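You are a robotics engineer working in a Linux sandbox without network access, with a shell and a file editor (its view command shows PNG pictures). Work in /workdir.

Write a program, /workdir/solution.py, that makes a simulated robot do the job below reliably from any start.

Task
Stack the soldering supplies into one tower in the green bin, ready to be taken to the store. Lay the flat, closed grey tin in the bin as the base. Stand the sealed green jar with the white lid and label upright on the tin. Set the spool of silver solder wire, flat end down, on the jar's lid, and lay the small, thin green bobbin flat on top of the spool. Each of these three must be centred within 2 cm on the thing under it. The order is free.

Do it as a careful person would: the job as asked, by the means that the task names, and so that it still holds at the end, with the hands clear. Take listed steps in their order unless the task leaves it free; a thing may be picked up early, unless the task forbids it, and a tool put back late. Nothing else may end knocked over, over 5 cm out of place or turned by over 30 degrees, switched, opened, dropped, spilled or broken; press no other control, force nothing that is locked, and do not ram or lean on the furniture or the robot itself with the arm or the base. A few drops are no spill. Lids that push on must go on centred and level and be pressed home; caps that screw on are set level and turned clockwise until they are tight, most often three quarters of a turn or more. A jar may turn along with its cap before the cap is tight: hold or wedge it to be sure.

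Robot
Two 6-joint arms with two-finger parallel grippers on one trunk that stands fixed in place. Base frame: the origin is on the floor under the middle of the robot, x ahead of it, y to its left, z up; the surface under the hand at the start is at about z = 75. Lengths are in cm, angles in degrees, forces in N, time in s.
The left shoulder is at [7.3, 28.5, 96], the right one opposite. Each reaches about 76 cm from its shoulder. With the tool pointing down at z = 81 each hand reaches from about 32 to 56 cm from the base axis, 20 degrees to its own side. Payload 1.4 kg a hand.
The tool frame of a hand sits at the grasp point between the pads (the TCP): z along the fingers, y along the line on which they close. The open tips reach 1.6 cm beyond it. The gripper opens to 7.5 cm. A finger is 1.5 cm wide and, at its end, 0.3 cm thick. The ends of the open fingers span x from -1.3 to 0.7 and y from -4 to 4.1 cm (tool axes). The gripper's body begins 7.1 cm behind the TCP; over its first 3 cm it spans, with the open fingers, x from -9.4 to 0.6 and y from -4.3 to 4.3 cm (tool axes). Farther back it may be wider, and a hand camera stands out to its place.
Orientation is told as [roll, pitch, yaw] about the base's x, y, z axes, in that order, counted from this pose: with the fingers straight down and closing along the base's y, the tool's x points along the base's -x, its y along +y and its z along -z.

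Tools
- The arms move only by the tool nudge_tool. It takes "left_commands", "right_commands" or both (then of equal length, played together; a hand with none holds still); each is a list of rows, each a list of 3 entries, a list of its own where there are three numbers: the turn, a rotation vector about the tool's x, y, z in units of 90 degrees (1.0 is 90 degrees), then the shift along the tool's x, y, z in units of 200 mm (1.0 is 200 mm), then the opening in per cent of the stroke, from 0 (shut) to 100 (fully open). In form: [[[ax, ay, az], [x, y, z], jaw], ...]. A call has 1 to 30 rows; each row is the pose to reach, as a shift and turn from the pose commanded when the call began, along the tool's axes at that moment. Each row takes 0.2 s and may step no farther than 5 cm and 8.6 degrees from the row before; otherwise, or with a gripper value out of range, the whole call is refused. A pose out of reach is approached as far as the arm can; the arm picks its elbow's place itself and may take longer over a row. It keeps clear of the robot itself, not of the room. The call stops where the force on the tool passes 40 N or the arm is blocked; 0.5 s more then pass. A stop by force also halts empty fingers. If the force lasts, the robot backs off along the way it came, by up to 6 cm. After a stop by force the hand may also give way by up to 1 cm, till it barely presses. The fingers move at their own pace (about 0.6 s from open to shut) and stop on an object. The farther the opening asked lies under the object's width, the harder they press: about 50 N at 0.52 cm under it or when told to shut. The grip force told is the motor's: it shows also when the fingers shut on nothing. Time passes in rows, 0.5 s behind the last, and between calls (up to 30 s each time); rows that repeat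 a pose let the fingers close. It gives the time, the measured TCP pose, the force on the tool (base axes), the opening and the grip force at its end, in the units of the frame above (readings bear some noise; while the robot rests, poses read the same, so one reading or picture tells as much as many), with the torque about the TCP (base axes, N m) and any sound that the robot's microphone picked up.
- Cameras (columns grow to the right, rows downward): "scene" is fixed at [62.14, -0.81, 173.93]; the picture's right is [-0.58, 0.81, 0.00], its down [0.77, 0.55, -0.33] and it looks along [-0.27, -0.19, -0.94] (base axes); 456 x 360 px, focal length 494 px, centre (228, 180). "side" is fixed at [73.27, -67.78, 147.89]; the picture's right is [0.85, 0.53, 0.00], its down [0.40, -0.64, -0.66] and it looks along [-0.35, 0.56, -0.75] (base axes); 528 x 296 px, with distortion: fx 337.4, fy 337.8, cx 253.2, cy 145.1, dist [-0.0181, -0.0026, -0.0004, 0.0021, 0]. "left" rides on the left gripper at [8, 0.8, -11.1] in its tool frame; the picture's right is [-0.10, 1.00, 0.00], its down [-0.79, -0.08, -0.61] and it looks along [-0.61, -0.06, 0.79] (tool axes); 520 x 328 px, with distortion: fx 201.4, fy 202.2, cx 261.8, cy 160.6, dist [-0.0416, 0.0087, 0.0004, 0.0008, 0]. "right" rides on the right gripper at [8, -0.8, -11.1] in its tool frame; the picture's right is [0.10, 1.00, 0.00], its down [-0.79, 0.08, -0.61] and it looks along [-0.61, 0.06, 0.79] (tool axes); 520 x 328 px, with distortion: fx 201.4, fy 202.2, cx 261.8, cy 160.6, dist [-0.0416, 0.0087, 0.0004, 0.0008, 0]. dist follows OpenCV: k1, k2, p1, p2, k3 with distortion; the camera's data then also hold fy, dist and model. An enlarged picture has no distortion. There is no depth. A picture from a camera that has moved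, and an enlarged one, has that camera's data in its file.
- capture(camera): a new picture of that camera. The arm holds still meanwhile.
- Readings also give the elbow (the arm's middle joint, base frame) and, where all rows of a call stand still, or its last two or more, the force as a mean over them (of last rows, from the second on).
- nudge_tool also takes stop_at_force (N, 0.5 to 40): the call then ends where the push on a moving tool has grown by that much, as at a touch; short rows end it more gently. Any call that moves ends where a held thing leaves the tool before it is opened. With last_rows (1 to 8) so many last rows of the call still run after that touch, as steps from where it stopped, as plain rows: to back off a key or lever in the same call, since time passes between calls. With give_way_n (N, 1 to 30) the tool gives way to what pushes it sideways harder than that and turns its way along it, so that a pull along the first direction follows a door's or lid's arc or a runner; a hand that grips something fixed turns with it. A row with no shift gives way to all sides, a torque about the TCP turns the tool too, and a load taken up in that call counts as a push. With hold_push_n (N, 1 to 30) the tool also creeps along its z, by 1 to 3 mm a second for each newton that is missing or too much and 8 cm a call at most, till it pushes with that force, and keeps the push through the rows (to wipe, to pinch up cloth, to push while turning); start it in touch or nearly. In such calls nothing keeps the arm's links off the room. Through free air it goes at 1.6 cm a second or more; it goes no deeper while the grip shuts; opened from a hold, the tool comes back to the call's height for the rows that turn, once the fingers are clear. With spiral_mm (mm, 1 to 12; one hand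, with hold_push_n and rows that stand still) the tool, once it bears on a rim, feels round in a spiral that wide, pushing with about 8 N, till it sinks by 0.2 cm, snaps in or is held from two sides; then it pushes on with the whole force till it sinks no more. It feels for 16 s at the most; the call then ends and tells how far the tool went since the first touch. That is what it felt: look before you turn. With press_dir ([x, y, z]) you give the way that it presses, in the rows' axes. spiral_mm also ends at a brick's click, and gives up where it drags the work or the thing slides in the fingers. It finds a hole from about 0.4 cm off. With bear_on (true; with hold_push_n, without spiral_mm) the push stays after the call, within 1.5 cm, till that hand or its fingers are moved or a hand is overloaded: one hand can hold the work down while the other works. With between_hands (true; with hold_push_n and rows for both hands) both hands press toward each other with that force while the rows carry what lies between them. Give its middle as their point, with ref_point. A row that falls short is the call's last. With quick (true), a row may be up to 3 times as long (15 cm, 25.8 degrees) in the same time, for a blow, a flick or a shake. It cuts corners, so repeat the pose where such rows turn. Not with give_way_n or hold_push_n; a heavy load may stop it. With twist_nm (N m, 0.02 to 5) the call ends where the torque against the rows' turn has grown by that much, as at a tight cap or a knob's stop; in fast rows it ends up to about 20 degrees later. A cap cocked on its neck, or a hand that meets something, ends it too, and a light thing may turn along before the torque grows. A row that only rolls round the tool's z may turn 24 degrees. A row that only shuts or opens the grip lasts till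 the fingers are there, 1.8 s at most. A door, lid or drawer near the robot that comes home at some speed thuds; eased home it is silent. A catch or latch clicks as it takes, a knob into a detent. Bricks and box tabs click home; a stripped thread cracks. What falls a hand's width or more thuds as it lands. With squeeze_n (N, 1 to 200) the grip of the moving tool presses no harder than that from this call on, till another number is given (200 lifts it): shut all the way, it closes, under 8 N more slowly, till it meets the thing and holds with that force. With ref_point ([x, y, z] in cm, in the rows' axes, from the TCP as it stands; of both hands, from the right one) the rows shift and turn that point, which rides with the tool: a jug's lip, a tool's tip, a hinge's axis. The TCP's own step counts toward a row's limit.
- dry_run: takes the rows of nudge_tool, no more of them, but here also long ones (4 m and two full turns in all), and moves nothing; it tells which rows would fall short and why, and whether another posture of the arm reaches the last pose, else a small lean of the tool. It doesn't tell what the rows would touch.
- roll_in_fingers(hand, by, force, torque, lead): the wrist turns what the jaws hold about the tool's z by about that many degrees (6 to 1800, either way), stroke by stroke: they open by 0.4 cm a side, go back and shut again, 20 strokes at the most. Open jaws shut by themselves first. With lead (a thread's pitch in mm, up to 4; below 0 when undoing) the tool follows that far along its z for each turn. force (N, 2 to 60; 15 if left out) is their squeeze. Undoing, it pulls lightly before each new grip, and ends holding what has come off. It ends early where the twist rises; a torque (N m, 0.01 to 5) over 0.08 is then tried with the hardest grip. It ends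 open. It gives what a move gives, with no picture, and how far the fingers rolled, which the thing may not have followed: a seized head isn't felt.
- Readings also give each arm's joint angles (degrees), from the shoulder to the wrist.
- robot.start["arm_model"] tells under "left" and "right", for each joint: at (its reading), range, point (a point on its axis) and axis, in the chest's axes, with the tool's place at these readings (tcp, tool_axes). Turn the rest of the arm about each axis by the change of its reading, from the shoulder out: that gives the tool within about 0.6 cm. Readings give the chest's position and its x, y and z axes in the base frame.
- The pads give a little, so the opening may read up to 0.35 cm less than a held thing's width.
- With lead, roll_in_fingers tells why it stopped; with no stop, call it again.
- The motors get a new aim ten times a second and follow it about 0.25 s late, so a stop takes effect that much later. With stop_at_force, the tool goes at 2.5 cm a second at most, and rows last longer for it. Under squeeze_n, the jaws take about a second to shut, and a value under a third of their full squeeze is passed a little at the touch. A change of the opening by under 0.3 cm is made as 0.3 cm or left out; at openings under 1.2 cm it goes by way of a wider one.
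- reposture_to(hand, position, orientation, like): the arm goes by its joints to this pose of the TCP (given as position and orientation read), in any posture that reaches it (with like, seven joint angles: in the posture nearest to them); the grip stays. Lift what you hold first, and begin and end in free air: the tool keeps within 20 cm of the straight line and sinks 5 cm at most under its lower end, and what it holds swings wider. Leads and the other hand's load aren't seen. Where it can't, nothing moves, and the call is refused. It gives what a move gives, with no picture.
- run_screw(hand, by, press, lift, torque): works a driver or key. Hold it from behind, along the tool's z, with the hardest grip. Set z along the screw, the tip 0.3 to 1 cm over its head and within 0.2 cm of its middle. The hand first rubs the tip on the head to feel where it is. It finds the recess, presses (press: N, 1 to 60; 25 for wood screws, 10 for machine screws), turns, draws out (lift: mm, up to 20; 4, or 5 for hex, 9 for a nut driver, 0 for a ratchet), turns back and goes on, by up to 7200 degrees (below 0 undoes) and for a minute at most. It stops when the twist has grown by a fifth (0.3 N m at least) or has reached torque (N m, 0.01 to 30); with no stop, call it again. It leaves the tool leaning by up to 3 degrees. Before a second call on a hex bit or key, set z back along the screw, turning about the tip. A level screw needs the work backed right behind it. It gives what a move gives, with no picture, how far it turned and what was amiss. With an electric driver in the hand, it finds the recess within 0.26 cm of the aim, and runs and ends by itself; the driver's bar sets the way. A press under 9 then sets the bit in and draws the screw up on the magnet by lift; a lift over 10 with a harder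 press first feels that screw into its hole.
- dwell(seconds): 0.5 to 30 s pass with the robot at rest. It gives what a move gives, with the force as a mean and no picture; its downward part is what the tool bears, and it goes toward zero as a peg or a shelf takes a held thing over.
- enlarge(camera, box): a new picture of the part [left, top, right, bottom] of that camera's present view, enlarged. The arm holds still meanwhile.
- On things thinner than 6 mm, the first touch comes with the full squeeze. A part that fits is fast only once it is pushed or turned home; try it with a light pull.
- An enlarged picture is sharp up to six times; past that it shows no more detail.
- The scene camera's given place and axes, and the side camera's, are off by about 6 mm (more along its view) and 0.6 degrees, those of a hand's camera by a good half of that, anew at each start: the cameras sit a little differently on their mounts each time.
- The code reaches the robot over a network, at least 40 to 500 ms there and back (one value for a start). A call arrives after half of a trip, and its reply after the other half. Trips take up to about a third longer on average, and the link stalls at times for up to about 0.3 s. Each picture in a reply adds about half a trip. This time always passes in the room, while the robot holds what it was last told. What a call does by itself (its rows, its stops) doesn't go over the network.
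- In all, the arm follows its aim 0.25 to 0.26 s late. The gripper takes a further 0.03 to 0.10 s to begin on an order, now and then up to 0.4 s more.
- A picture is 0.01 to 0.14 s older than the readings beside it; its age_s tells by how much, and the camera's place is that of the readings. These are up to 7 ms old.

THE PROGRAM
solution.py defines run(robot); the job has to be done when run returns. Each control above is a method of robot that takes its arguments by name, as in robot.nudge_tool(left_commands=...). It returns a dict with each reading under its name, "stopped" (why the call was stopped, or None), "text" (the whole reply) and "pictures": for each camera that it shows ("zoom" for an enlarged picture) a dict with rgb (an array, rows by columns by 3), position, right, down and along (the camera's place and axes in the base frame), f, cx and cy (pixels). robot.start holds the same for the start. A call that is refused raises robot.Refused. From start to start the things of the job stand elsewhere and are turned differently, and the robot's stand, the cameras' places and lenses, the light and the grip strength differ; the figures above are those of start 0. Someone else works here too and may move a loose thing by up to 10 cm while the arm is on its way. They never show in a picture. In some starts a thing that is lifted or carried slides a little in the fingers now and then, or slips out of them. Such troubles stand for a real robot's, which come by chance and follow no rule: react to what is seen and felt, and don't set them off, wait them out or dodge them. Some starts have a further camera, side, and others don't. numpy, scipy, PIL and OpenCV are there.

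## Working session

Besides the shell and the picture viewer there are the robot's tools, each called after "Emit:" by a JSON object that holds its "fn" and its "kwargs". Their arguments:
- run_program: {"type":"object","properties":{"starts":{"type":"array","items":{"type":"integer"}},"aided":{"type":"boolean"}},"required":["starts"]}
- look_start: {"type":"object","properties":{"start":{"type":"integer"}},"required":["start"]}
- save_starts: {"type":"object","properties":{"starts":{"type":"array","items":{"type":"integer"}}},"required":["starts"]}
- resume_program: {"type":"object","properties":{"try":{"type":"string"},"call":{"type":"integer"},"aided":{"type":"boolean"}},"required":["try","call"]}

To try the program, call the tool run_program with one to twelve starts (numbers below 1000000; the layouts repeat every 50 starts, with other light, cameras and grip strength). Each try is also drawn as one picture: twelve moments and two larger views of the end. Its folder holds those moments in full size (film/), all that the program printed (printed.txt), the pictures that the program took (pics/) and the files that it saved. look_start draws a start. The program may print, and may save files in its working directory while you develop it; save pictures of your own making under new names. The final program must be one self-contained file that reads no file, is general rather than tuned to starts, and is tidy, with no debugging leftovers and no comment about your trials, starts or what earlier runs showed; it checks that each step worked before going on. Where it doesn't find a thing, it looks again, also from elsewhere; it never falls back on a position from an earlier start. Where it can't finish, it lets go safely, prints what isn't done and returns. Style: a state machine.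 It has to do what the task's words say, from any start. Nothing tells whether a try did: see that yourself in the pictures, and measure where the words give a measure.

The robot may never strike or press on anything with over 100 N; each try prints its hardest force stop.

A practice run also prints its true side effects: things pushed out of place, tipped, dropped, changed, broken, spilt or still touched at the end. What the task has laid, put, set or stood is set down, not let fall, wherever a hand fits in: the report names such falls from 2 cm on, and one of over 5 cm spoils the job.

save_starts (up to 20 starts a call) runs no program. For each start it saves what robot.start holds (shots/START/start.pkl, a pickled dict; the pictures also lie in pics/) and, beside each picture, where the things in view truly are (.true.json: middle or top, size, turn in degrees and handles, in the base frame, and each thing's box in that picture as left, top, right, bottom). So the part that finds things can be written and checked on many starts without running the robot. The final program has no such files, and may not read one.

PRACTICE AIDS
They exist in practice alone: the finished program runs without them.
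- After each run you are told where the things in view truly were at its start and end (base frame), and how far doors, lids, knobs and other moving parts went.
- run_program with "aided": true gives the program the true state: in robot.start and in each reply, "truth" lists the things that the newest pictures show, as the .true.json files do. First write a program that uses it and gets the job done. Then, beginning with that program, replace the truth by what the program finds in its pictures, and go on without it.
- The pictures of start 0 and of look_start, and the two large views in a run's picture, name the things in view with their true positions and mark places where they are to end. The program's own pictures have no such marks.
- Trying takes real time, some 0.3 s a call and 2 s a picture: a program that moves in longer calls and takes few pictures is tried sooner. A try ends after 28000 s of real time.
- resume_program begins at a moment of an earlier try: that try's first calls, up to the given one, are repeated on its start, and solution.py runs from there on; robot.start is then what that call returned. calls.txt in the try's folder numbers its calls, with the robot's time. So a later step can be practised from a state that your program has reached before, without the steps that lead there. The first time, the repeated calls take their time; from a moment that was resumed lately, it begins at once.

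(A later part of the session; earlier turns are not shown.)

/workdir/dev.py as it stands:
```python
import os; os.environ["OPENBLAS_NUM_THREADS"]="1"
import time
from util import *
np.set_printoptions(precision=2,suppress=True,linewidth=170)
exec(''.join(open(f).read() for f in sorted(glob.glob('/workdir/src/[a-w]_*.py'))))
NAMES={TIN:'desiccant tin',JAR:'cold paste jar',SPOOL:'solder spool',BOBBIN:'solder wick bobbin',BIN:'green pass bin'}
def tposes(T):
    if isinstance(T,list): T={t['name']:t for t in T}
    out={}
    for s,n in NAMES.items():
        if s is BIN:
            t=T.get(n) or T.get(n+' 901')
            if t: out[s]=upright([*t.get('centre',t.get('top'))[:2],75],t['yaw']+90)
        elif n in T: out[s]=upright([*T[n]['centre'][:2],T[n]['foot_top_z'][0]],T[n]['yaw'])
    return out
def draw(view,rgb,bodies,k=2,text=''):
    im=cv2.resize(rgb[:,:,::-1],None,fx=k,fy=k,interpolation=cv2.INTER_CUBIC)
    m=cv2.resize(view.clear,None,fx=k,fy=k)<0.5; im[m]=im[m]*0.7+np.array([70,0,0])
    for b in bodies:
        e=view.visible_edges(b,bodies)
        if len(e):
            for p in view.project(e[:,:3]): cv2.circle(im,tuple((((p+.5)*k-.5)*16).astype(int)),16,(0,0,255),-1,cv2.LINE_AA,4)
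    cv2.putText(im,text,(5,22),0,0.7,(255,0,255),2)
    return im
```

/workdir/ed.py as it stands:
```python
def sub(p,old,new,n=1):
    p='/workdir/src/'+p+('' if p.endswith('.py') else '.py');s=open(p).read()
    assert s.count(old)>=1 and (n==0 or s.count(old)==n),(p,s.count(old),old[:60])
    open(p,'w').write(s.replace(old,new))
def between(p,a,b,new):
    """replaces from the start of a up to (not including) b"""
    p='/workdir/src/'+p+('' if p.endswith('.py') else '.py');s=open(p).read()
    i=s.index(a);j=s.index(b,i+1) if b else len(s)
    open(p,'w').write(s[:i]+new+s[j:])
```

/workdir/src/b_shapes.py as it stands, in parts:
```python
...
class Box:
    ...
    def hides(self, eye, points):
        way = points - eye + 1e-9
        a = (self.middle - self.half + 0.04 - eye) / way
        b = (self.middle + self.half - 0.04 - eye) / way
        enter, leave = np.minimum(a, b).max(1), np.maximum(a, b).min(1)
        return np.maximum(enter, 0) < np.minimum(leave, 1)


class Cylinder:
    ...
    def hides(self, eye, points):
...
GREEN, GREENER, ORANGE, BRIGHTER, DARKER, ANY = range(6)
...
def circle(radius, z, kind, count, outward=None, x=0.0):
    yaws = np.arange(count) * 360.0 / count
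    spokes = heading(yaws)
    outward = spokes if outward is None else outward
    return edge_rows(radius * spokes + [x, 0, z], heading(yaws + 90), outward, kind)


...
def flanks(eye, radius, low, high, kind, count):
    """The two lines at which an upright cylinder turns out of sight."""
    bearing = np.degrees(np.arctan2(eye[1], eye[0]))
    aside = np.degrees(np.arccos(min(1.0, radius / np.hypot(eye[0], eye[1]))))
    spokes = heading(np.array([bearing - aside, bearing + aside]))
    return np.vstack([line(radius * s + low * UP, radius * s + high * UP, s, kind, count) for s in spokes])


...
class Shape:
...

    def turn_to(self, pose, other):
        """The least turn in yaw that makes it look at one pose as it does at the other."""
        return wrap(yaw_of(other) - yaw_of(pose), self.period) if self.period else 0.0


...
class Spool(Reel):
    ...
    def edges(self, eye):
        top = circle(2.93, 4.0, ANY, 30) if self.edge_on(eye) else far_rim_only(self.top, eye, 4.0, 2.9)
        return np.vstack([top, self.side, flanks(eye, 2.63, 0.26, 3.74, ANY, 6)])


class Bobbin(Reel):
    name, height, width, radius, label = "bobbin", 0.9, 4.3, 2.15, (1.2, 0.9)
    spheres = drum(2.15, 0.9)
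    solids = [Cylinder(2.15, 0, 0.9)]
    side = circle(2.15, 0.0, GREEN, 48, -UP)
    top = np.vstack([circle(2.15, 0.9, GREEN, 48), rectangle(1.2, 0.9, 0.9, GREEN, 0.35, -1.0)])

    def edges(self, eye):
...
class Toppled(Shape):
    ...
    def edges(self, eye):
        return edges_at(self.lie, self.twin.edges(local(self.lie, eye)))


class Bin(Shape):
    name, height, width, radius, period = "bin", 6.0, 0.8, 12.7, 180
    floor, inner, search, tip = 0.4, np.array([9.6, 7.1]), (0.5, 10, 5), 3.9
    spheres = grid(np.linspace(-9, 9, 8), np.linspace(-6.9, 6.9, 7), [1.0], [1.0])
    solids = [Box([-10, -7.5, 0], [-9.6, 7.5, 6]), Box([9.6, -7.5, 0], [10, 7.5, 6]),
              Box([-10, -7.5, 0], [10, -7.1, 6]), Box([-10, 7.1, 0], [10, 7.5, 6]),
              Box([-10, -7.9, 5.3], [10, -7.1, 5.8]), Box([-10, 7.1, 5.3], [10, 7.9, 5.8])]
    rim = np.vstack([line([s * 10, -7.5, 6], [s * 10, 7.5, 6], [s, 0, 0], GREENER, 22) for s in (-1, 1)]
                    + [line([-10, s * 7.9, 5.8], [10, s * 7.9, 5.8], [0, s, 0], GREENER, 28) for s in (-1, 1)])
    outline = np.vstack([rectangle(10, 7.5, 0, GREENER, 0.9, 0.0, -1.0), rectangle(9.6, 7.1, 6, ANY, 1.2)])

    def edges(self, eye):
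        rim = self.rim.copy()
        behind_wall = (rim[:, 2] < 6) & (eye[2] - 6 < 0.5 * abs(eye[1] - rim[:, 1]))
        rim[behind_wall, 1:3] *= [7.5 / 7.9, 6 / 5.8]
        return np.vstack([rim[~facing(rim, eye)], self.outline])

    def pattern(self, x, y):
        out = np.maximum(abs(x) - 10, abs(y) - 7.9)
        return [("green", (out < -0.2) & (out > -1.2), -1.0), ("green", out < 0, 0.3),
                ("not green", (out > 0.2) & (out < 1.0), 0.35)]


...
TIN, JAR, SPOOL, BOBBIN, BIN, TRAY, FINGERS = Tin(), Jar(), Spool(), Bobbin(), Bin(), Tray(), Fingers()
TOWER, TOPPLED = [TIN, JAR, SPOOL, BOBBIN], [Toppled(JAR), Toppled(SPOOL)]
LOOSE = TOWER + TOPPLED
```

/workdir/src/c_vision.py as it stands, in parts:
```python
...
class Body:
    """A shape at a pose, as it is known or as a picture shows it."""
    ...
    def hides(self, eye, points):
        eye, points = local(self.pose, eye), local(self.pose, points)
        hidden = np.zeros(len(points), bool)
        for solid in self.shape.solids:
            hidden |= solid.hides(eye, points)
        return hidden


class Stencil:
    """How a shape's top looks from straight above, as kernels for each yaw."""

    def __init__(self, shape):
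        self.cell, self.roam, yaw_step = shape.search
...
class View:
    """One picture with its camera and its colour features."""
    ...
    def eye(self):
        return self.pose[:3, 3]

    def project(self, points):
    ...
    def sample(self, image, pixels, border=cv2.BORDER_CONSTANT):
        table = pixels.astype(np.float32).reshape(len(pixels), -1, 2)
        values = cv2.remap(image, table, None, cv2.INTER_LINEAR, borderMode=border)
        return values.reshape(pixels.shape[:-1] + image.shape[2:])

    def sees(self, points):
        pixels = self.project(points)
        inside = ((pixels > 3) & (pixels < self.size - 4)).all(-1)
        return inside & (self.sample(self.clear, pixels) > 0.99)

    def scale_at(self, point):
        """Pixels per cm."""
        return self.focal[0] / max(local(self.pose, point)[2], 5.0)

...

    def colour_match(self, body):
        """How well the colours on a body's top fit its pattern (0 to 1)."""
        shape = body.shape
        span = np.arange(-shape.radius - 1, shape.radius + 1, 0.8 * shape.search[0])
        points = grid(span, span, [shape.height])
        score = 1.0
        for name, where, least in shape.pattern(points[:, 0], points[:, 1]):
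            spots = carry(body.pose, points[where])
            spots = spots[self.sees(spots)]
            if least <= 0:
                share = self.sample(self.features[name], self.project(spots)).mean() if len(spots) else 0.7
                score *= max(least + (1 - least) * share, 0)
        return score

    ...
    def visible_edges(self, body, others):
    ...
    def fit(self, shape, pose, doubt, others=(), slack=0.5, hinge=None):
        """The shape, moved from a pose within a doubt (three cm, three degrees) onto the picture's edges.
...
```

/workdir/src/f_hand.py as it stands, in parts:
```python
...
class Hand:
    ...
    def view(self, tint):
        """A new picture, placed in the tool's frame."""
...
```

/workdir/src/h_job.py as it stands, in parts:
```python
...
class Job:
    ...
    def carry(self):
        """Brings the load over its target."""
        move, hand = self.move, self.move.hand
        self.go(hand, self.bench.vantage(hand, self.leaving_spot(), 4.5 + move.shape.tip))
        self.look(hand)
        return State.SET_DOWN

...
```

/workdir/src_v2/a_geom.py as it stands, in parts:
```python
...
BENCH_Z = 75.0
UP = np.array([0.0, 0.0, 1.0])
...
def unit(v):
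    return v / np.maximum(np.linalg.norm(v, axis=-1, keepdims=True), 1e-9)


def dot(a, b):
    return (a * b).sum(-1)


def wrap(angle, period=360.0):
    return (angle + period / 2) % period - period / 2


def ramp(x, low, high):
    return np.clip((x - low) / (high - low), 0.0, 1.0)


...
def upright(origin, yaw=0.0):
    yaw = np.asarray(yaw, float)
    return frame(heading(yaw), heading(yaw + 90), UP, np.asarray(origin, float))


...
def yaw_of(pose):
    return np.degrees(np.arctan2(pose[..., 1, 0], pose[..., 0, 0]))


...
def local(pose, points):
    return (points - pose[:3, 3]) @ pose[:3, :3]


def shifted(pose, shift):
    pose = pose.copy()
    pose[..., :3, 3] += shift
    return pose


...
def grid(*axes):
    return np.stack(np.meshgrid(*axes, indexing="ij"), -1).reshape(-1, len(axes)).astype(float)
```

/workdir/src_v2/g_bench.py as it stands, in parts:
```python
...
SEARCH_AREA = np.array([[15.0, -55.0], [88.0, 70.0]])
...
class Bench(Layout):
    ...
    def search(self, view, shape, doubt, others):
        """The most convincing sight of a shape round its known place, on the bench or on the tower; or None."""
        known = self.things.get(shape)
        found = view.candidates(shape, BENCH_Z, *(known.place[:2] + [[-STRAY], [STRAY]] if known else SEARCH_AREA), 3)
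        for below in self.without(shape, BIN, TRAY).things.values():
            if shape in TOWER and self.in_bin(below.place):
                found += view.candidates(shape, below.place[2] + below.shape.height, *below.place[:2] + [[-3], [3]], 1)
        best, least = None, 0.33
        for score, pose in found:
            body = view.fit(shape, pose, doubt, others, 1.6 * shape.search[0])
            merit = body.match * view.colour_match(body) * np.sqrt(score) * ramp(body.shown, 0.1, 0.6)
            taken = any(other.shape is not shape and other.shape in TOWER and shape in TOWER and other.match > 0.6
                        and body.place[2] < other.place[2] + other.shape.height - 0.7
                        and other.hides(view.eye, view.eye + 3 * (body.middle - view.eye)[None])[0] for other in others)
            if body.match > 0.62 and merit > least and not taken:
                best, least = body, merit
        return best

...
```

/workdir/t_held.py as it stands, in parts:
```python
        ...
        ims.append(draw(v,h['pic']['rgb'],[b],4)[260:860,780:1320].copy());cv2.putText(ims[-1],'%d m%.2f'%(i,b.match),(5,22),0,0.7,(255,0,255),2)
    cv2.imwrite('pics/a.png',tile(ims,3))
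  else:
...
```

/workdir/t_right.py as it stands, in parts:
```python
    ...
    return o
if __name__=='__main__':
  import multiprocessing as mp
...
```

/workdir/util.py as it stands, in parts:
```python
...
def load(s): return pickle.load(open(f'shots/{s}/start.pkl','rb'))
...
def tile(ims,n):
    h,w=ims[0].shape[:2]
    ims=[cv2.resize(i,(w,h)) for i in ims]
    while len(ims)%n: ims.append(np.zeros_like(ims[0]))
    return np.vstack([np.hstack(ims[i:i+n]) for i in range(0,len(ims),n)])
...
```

View /workdir/pics/jar.png

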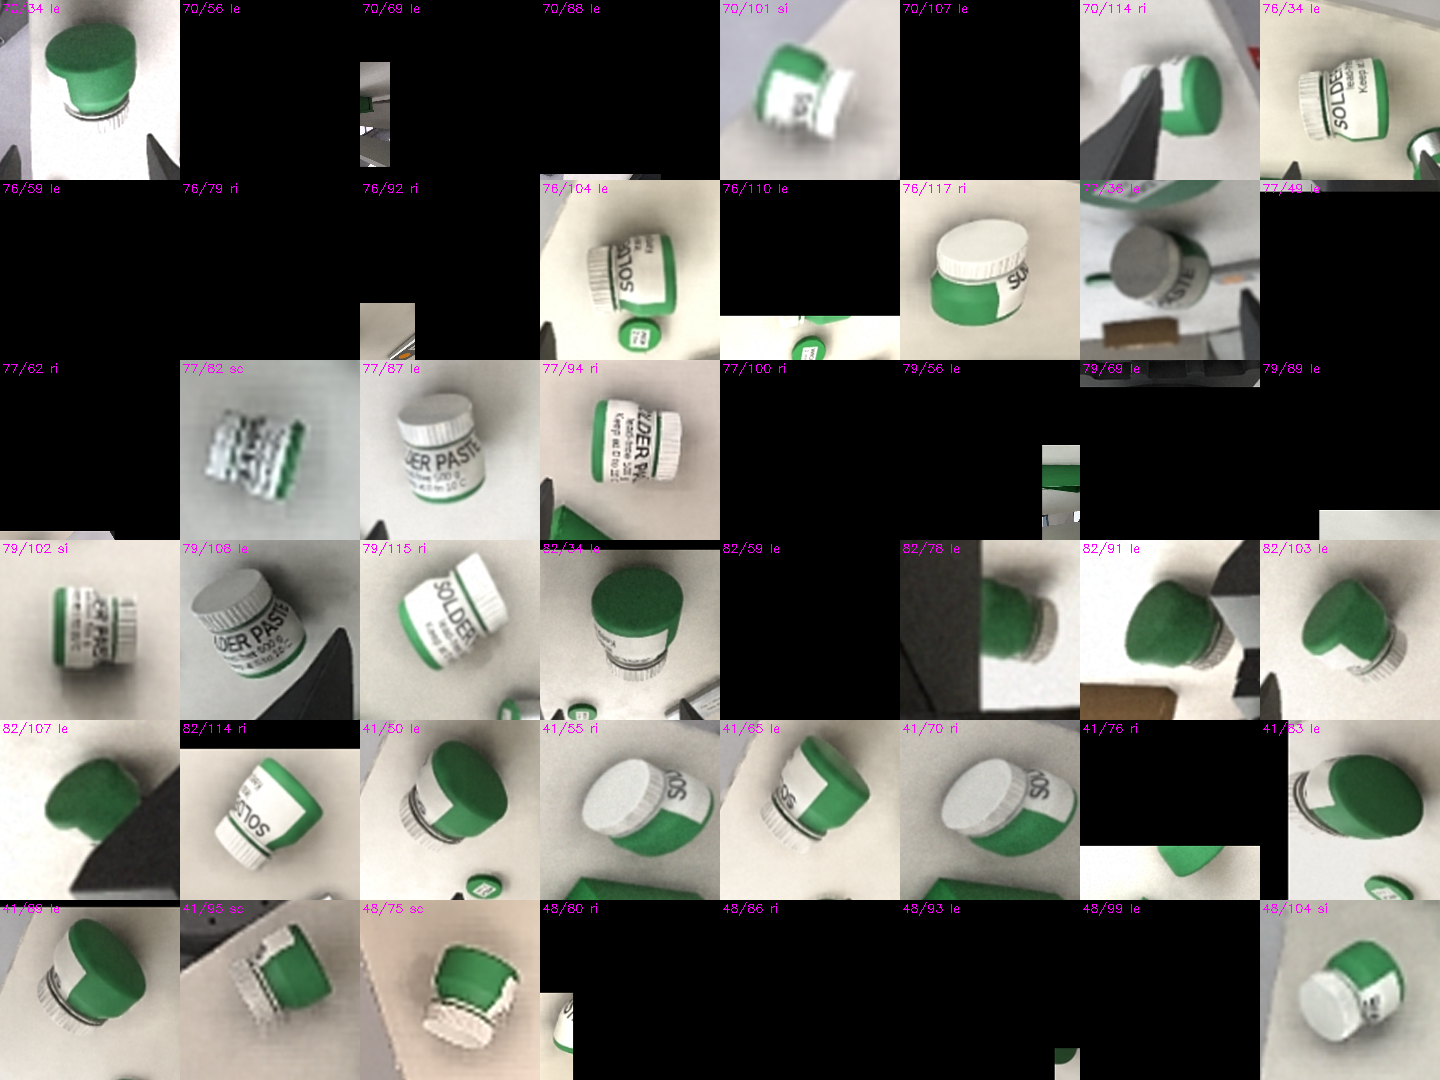

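View /workdir/pics/spool.png

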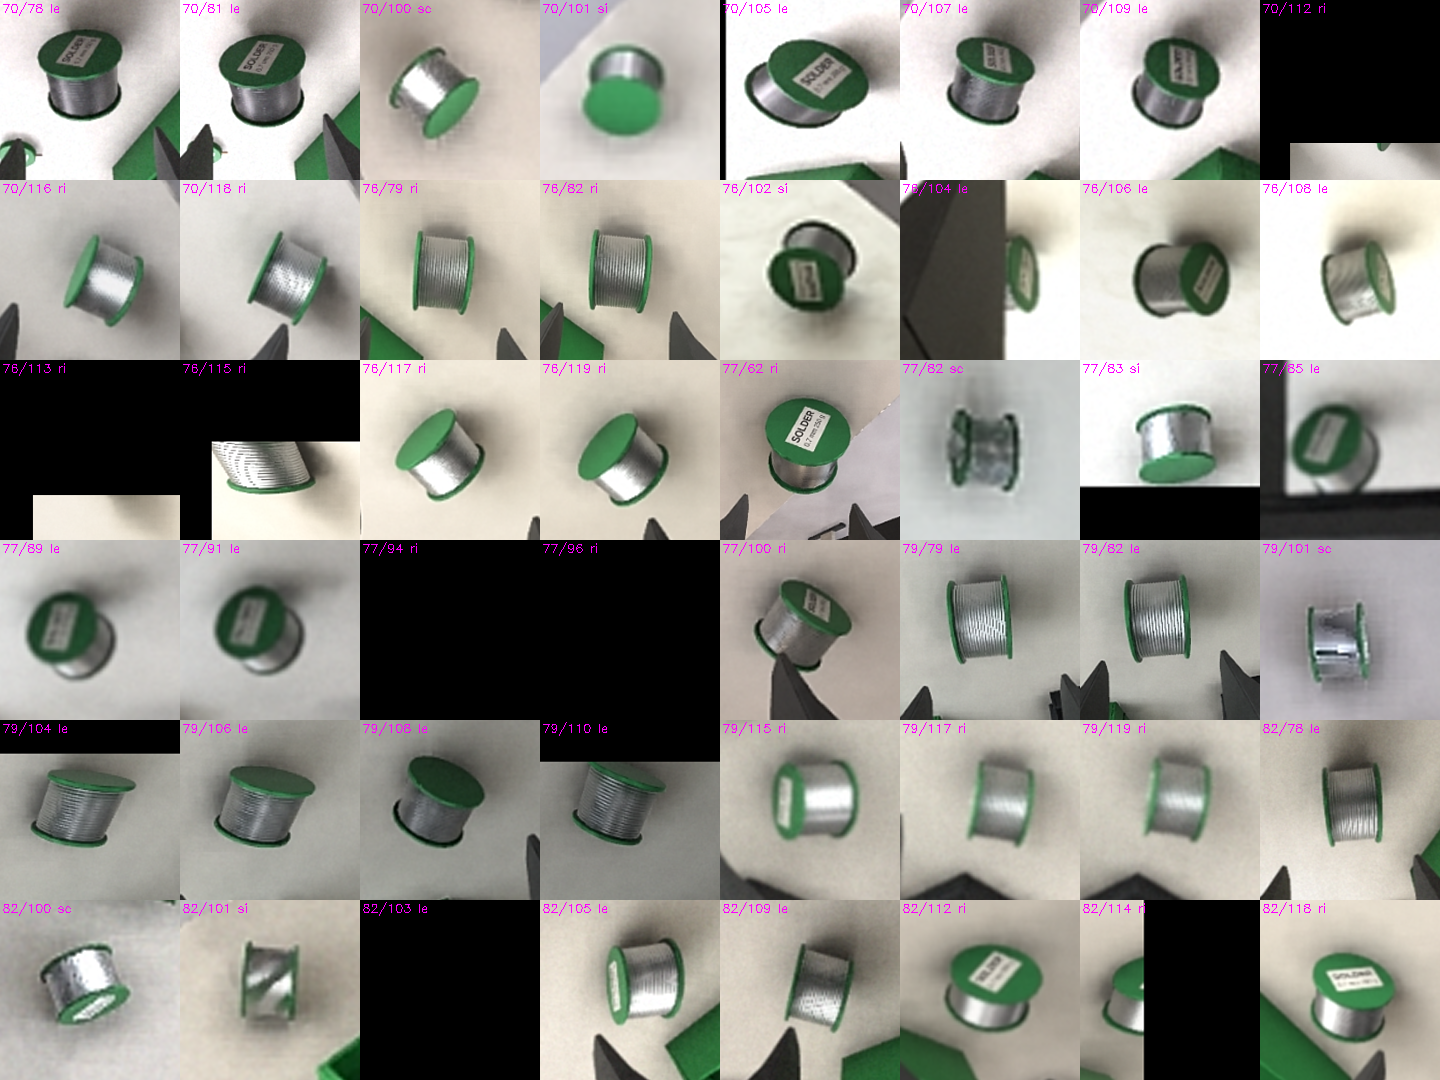

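```bash
cd /workdir && cat > /tmp/e2.py <<'EOF'
from ed import *
sub('b_shapes','''    def turn_to(self, pose, other):''','''    def edges_lying(self, eye):
        """The edges that it has at any roll and from any side."""
        return self.edges(eye)

    def turn_to(self, pose, other):''')
sub('b_shapes','''        return np.vstack([top, self.side, flanks(eye, 2.63, 0.26, 3.74, ANY, 6)])
''','''        return np.vstack([top, self.side, flanks(eye, 2.63, 0.26, 3.74, ANY, 6)])

    def edges_lying(self, eye):
        edges = [flanks(eye, 2.63, 0.26, 3.74, ANY, 6)]
        for end in (-1, 1):
            rim, beyond = circle(2.93, 2 + 2 * end, GREEN, 40, end * UP), end * (eye[2] - 2) > 2
            edges += [rim[dot(eye - rim[:, :3], rim[:, :3] * [1, 1, 0]) < 0] if beyond else rim,
                      circle(2.93 if beyond else 2.63, 2 + 1.74 * end, GREEN, 40, -end * UP)]
        return np.vstack(edges)
''')
sub('b_shapes','self.twin.edges(local(self.lie, eye))','self.twin.edges_lying(local(self.lie, eye))')
sub('c_vision','''    def colour_match(self, body):
        """How well the colours on a body's top fit its pattern (0 to 1)."""
        shape = body.shape
''','''    def green_patches(self, z, low, high, others):
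        """Middles, at a height and between two corners, of the plainest patches of green that no body explains."""
        xs, ys = (np.arange(a, b, 0.3) for a, b in zip(low, high))
        points = grid(xs, ys, [z])
        explained = np.zeros(len(points), np.uint8)
        for body in others:
            explained |= body.covers(self.eye, points)
        green = self.sample(self.features["green"] * self.clear, self.project(points.reshape(len(xs), -1, 3)))
        green = cv2.GaussianBlur(green * (1 - cv2.dilate(explained.reshape(green.shape), np.ones((5, 5)))), (0, 0), 7)
        for _ in range(3):
            i, j = np.unravel_index(green.argmax(), green.shape)
            if green[i, j] > 0.025:
                yield np.array([xs[i], ys[j], z])
            cv2.circle(green, (int(j), int(i)), 22, 0, -1)

    def toppled_candidates(self, shape, low, high, others):
        """Likely (score, pose) of a toppled shape: there is green inside its green edges, and none outside any."""
        found, green, shifts = [], self.features["green"], grid(*[np.arange(-4.2, 4.3, 0.35)] * 2, [0])
        for middle in self.green_patches(BENCH_Z + shape.height / 2, low, high, others):
            thick = cv2.dilate(green, np.ones([2 * int(0.2 * self.scale_at(middle) + 0.5) + 1] * 2))
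            tried = []
            for pose in upright(middle - shape.height / 2 * UP, np.arange(0, 360, 12)):
                edges = self.visible_edges(Body(shape, pose), [])[::2]
                inner, outward = edges[:, :3], unit(np.cross(edges[:, 3:6], edges[:, :3] - self.eye))
                outward *= np.sign(dot(outward, edges[:, 6:9]))[:, None]
                outer, inner = inner + 0.5 * outward, (inner - 0.15 * outward)[edges[:, 9] == GREEN]
                score = np.zeros(1)
                if len(inner) > 4:
                    score = (self.sample(thick, self.project(inner + shifts[:, None])).mean(1)
                             * (1 - self.sample(green, self.project(outer + shifts[:, None])).mean(1)) ** 2)
                tried.append((score.max(), shifted(pose, shifts[score.argmax()])))
            scores = np.array([score for score, _ in tried])
            peaks = scores * (scores >= np.maximum(np.roll(scores, 1), np.roll(scores, -1)))
            found += [tried[k] for k in np.argsort(-peaks)[:5] if peaks[k] > max(0.25, 0.7 * peaks.max())]
        return found

    def ends_match(self, body):
        """Whether a toppled thing's foot shows green in its middle, and its top does not (0 to 1)."""
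        pose, score = body.pose @ body.shape.lie, 1.0
        for name, z, way in (("green", 0.0, -UP), ("not green", body.shape.twin.height, UP)):
            spots = carry(pose, circle(0.5, z, ANY, 8)[:, :3])
            if unit(local(pose, self.eye) - z * UP) @ way > 0.2 and self.sees(spots).all():
                score = self.sample(self.features[name], self.project(spots)).mean()
        return score

    def colour_match(self, body):
        """How well the colours on a body's top fit its pattern (0 to 1)."""
        shape = body.shape
        if shape in TOPPLED:
            return self.ends_match(body)
''')
sub('c_vision','''        return hidden

''','''        return hidden

    def covers(self, eye, points):
        """Whether the body shows at the same places of a picture as the points, before or behind them."""
        return self.hides(eye, eye + 3 * (points - eye))

''')
sub('g_bench','other.hides(view.eye, view.eye + 3 * (body.middle - view.eye)[None])[0]','other.covers(view.eye, body.middle[None])[0]')
sub('b_shapes','''              Box([-10, -7.9, 5.3], [10, -7.1, 5.8]), Box([-10, 7.1, 5.3], [10, 7.9, 5.8])]''','''              Box([-10, -7.9, 5.3], [10, -7.1, 5.8]), Box([-10, 7.1, 5.3], [10, 7.9, 5.8])]''')
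EOF
PYTHONPATH=. python3 /tmp/e2.py
cat > t_top.py <<'EOF'
from dev import *
import sys
D=pickle.load(open('top.pkl','rb'));S={s.name:s for s in [*LOOSE,BIN,TRAY]}
YAW={}
for r,k,cam,pic,pose,clear,B,T in D:
    if 'lid' in T and NAMES[JAR] in T:
        d=np.array(T['lid']['centre'])-T[NAMES[JAR]]['centre'];YAW[r,JAR,T[NAMES[JAR]]['yaw']]=np.degrees(np.arctan2(d[1],d[0]))
    for n,p,c in B:
        if n=='toppled spool' and NAMES[SPOOL] in T: YAW.setdefault((r,SPOOL,T[NAMES[SPOOL]]['yaw']),yaw_of(p))
def one(i):
    r,k,cam,pic,pose,clear,B,T=D[i];res=[]
    v=View(pic);v.pose=pose;v.clear=np.unpackbits(clear)[:v.clear.size].reshape(v.clear.shape).astype(np.float32)
    for s in (JAR,SPOOL):
        t=T.get(NAMES[s])
        if not(t and t['tilt']>60 and t['centre'][2]<78.3): continue
        yaw=YAW.get((r,s,t['yaw']),np.nan);tb=Body(s.twin,upright([*t['centre'][:2],75],np.nan_to_num(yaw)))
        others=[Body(S[n],p) for n,p,c in B if S[n] not in (s,s.twin) and not (S[n].twin and S[n].round and any(m=='toppled '+n for m,_,_ in B))]
        v.visible_edges(tb,others)
        if tb.shown<.6: continue
        t0=time.time();F=[]
        for sc,p in v.toppled_candidates(s.twin,*SEARCH_AREA,others):
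            b=v.fit(s.twin,p,(.5,.5,.3,.7,.7,8),others,1.6*s.search[0]);b.sc=sc;b.cm=v.colour_match(b);b.merit=b.match*b.cm*np.sqrt(sc)*ramp(b.shown,.1,.6)
            b.good=np.hypot(*(b.place-tb.place)[:2])<3 and not abs(wrap(yaw_of(b.pose)-yaw))>12;F.append(b)
        F.sort(key=lambda b:-b.merit);f=lambda b:'%s m%.2f c%.2f sc%.2f cm%.1f M%.2f e%.1f,%.1f,%.0f'%('+' if b.good else '-',b.match,b.closeness,b.sc,b.cm,b.merit,*(b.place-tb.place)[:2],wrap(yaw_of(b.pose)-yaw))
        ok=bool(F) and F[0].good and F[0].match>.62 and F[0].merit>.33
        txt='%s %s/%d %s %s sh%.1f %.1fs '%('ok ' if ok else 'BAD',r[9:],k,cam[:2],s.name,tb.shown,time.time()-t0)+' | '.join(map(f,F[:1]+[b for b in F if b.good!=F[0].good][:1]))
        p=v.project(tb.middle[None])[0];h=v.scale_at(tb.middle)*7;M=np.array([[100/h,0,100-100/h*p[0]],[0,100/h,100-100/h*p[1]]]);im=cv2.warpAffine(pic['rgb'][:,:,::-1],M,(200,200),flags=cv2.INTER_CUBIC)
        if F:
            for q in v.project(v.visible_edges(F[0],others)[:,:3]): cv2.circle(im,tuple((M@[*q,1]).round().astype(int)),1,(0,0,255),-1)
        cv2.putText(im,'%s/%d %.2f'%(r[9:],k,F[0].match if F else 0),(2,12),0,.4,(255,0,255),1)
        res.append((ok,txt,im,s.name,F[0].match if F else 0))
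    return res
if __name__=='__main__':
    import multiprocessing as mp
    R=sum(mp.Pool(2).map(one,range(len(D))),[])
    for ok,txt,*_ in R:
        if not ok or sys.argv[1:]: print(txt)
    for n in ('jar','spool'): print(n,sum(x[0] for x in R if x[3]==n),sum(x[3]==n for x in R),np.percentile([x[4] for x in R if x[3]==n and x[0]],[5,25,50]))
    bad=[x[2] for x in R if not x[0]]
    if bad: cv2.imwrite('pics/a.png',tile(bad[:28],7))
EOF
python3 t_top.py
```

```text
BAD 70/34 le jar sh1.0 0.9s - m0.63 c0.28 sc0.59 cm1.0 M0.49 e-2.0,6.4,-164
BAD 70/37 le jar sh1.0 0.9s - m0.59 c0.34 sc0.60 cm1.0 M0.46 e-1.0,1.8,-114
BAD 70/100 sc jar sh1.0 0.6s - m0.47 c0.32 sc0.54 cm1.0 M0.35 e13.7,-40.7,168
BAD 70/100 sc spool sh1.0 0.7s 
BAD 70/101 si jar sh1.0 0.6s - m0.26 c0.15 sc0.47 cm1.0 M0.18 e14.2,-52.7,-149
BAD 70/101 si spool sh1.0 0.7s + m0.54 c0.43 sc0.53 cm1.0 M0.39 e-0.3,-0.3,-3 | - m0.55 c0.44 sc0.52 cm0.0 M0.00 e-0.3,-0.3,177
BAD 70/103 le jar sh1.0 0.8s - m0.55 c0.33 sc0.67 cm1.0 M0.45 e-1.2,2.7,87
BAD 70/105 le jar sh1.0 0.7s - m0.62 c0.31 sc0.74 cm1.0 M0.53 e-2.3,2.0,120
BAD 70/109 le spool sh1.0 0.7s + m0.54 c0.40 sc0.50 cm1.0 M0.38 e-0.2,0.8,-2 | - m0.35 c0.20 sc0.37 cm1.0 M0.21 e0.8,1.0,129
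BAD 70/114 ri jar sh0.7 0.4s - m0.50 c0.30 sc0.92 cm1.0 M0.48 e-4.1,2.0,165
BAD 70/116 ri spool sh1.0 0.6s 
BAD 70/118 ri spool sh1.0 0.6s - m0.38 c0.21 sc0.32 cm1.0 M0.21 e12.8,-3.5,-22
BAD 76/66 le jar sh1.0 0.6s - m0.45 c0.25 sc0.60 cm1.0 M0.34 e2.5,-4.8,-6
BAD 76/69 le jar sh1.0 0.7s - m0.61 c0.33 sc0.72 cm1.0 M0.51 e22.8,-53.4,-91
BAD 76/79 ri spool sh1.0 0.6s - m0.96 c0.62 sc0.86 cm1.0 M0.89 e0.8,0.0,-180 | + m0.96 c0.62 sc0.86 cm1.0 M0.89 e0.8,0.0,0
BAD 76/82 ri spool sh1.0 0.7s - m0.95 c0.60 sc0.91 cm1.0 M0.90 e0.9,-0.2,-179 | + m0.95 c0.60 sc0.89 cm1.0 M0.89 e0.9,-0.2,1
BAD 76/101 sc jar sh1.0 0.6s - m0.75 c0.40 sc0.47 cm1.0 M0.52 e33.1,14.8,60
BAD 76/101 sc spool sh1.0 0.6s 
BAD 76/102 si spool sh1.0 0.6s - m0.22 c0.16 sc0.28 cm1.0 M0.12 e7.1,50.4,121
BAD 76/104 le jar sh1.0 0.5s - m0.18 c0.12 sc0.68 cm1.0 M0.15 e32.5,11.1,39
BAD 76/106 le jar sh0.7 0.6s - m0.23 c0.12 sc0.63 cm1.0 M0.19 e14.2,11.1,11
BAD 76/106 le spool sh1.0 0.6s - m0.27 c0.16 sc0.29 cm1.0 M0.09 e20.8,50.9,37
BAD 76/108 le spool sh1.0 0.5s - m0.28 c0.20 sc0.30 cm1.0 M0.15 e4.1,1.2,3
BAD 76/110 le spool sh1.0 0.5s - m0.31 c0.21 sc0.33 cm1.0 M0.18 e3.8,2.7,3
BAD 76/115 ri jar sh1.0 0.6s - m0.55 c0.33 sc0.79 cm1.0 M0.49 e0.6,-0.2,-14
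BAD 77/36 le jar sh1.0 0.4s - m0.32 c0.18 sc0.60 cm1.0 M0.25 e3.1,9.8,27
BAD 77/39 le jar sh0.7 0.3s - m0.25 c0.12 sc0.71 cm1.0 M0.21 e3.0,11.0,32
BAD 77/82 sc jar sh1.0 0.4s - m0.65 c0.33 sc0.56 cm1.0 M0.49 e10.2,16.5,39
BAD 77/82 sc spool sh1.0 0.5s 
BAD 77/85 le jar sh1.0 0.4s - m0.33 c0.22 sc0.51 cm1.0 M0.24 e27.7,20.0,-16
BAD 77/87 le jar sh1.0 0.4s - m0.77 c0.45 sc0.38 cm1.0 M0.16 e29.2,2.4,116
BAD 77/89 le spool sh1.0 0.6s + m0.49 c0.40 sc0.45 cm1.0 M0.33 e-0.8,-1.2,2 | - m0.41 c0.22 sc0.36 cm1.0 M0.25 e-2.0,-1.1,-128
BAD 77/91 le spool sh1.0 0.7s + m0.49 c0.40 sc0.43 cm1.0 M0.32 e-0.6,-0.2,5 | - m0.38 c0.22 sc0.34 cm1.0 M0.22 e-1.8,-0.2,52
BAD 79/79 le spool sh1.0 0.4s - m0.95 c0.65 sc0.92 cm1.0 M0.91 e-0.7,-0.5,-180 | + m0.95 c0.65 sc0.92 cm1.0 M0.91 e-0.7,-0.5,0
BAD 79/101 sc jar sh1.0 0.6s - m0.50 c0.27 sc0.58 cm1.0 M0.29 e33.3,-3.1,89
BAD 79/101 sc spool sh1.0 0.6s - m0.38 c0.23 sc0.28 cm1.0 M0.06 e31.2,-18.2,177
BAD 79/102 si jar sh1.0 0.5s - m0.15 c0.11 sc0.64 cm1.0 M0.12 e14.5,-2.6,13
BAD 79/102 si spool sh1.0 0.6s - m0.18 c0.09 sc0.29 cm1.0 M0.10 e13.9,-19.9,-102
BAD 79/104 le jar sh1.0 0.4s - m0.54 c0.30 sc0.64 cm1.0 M0.43 e27.2,12.4,-105
BAD 79/104 le spool sh1.0 0.6s - m0.30 c0.19 sc0.25 cm1.0 M0.15 e14.1,-4.0,-53
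BAD 79/106 le jar sh1.0 0.3s - m0.64 c0.33 sc0.77 cm1.0 M0.53 e26.8,11.5,-117
BAD 79/106 le spool sh1.0 0.5s - m0.88 c0.71 sc0.85 cm0.6 M0.46 e-0.8,-0.4,-180 | + m0.89 c0.73 sc0.82 cm0.4 M0.34 e-0.9,-0.4,-0
BAD 79/108 le jar sh0.8 0.5s - m0.35 c0.23 sc0.51 cm1.0 M0.03 e16.2,-4.4,58
BAD 79/110 le jar sh1.0 0.4s - m0.56 c0.39 sc0.45 cm1.0 M0.38 e17.1,12.9,-83
BAD 79/110 le spool sh1.0 0.5s - m0.30 c0.28 sc0.36 cm1.0 M0.16 e14.0,-3.7,-51
BAD 79/115 ri jar sh1.0 0.4s - m0.25 c0.14 sc0.47 cm1.0 M0.17 e17.0,-6.4,76
BAD 79/115 ri spool sh1.0 0.5s - m0.08 c0.05 sc0.39 cm1.0 M0.02 e19.1,-21.2,-13
BAD 79/117 ri jar sh1.0 0.5s - m0.21 c0.15 sc0.66 cm1.0 M0.17 e20.5,-6.6,102
BAD 79/117 ri spool sh1.0 0.5s - m0.29 c0.26 sc0.33 cm1.0 M0.16 e19.4,-21.6,139
BAD 79/119 ri jar sh1.0 0.5s - m0.26 c0.21 sc0.65 cm1.0 M0.21 e22.6,-7.0,104
BAD 79/119 ri spool sh1.0 0.5s - m0.22 c0.20 sc0.31 cm1.0 M0.12 e21.0,-22.1,-39
BAD 82/78 le spool sh1.0 0.6s - m0.69 c0.42 sc0.28 cm1.0 M0.13 e27.6,9.8,-150
BAD 82/81 le spool sh1.0 0.4s - m0.39 c0.23 sc0.32 cm1.0 M0.04 e11.6,-3.2,53
BAD 82/100 sc jar sh1.0 0.5s - m0.53 c0.33 sc0.51 cm1.0 M0.38 e5.2,41.6,157
BAD 82/100 sc spool sh1.0 0.5s 
BAD 82/101 si jar sh1.0 0.6s - m0.69 c0.40 sc0.82 cm1.0 M0.62 e-0.6,0.0,-17
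BAD 82/101 si spool sh1.0 0.6s - m0.28 c0.20 sc0.30 cm1.0 M0.15 e7.6,-1.4,-29
BAD 82/103 le jar sh1.0 0.7s - m0.54 c0.32 sc0.71 cm1.0 M0.45 e-0.3,3.5,103
BAD 82/105 le jar sh0.7 0.5s - m0.52 c0.28 sc0.62 cm1.0 M0.41 e0.5,-0.4,-46
BAD 82/105 le spool sh1.0 0.6s - m0.86 c0.74 sc0.30 cm1.0 M0.04 e14.4,-3.4,-135
BAD 82/109 le jar sh1.0 0.6s - m0.49 c0.27 sc0.61 cm1.0 M0.38 e0.9,-0.8,-35
BAD 82/109 le spool sh1.0 0.6s - m0.45 c0.25 sc0.25 cm1.0 M0.17 e28.5,-0.2,106
BAD 41/52 sc jar sh1.0 0.5s - m0.59 c0.31 sc0.59 cm1.0 M0.45 e27.8,5.4,65
BAD 41/67 sc jar sh1.0 0.7s - m0.59 c0.30 sc0.53 cm1.0 M0.43 e16.1,3.3,39
BAD 41/70 ri jar sh1.0 0.4s - m0.47 c0.25 sc0.81 cm1.0 M0.42 e-0.9,0.9,-23
BAD 41/95 sc jar sh1.0 0.7s - m0.62 c0.33 sc0.57 cm1.0 M0.47 e27.8,5.5,66
BAD 48/78 ri jar sh1.0 0.4s - m0.38 c0.24 sc0.59 cm1.0 M0.29 e1.5,-1.4,63 | + m0.19 c0.12 sc0.60 cm1.0 M0.15 e-1.5,0.1,-9
jar 37 74 [0.72 0.81 0.85]
spool 18 48 [0.77 0.81 0.86]
```

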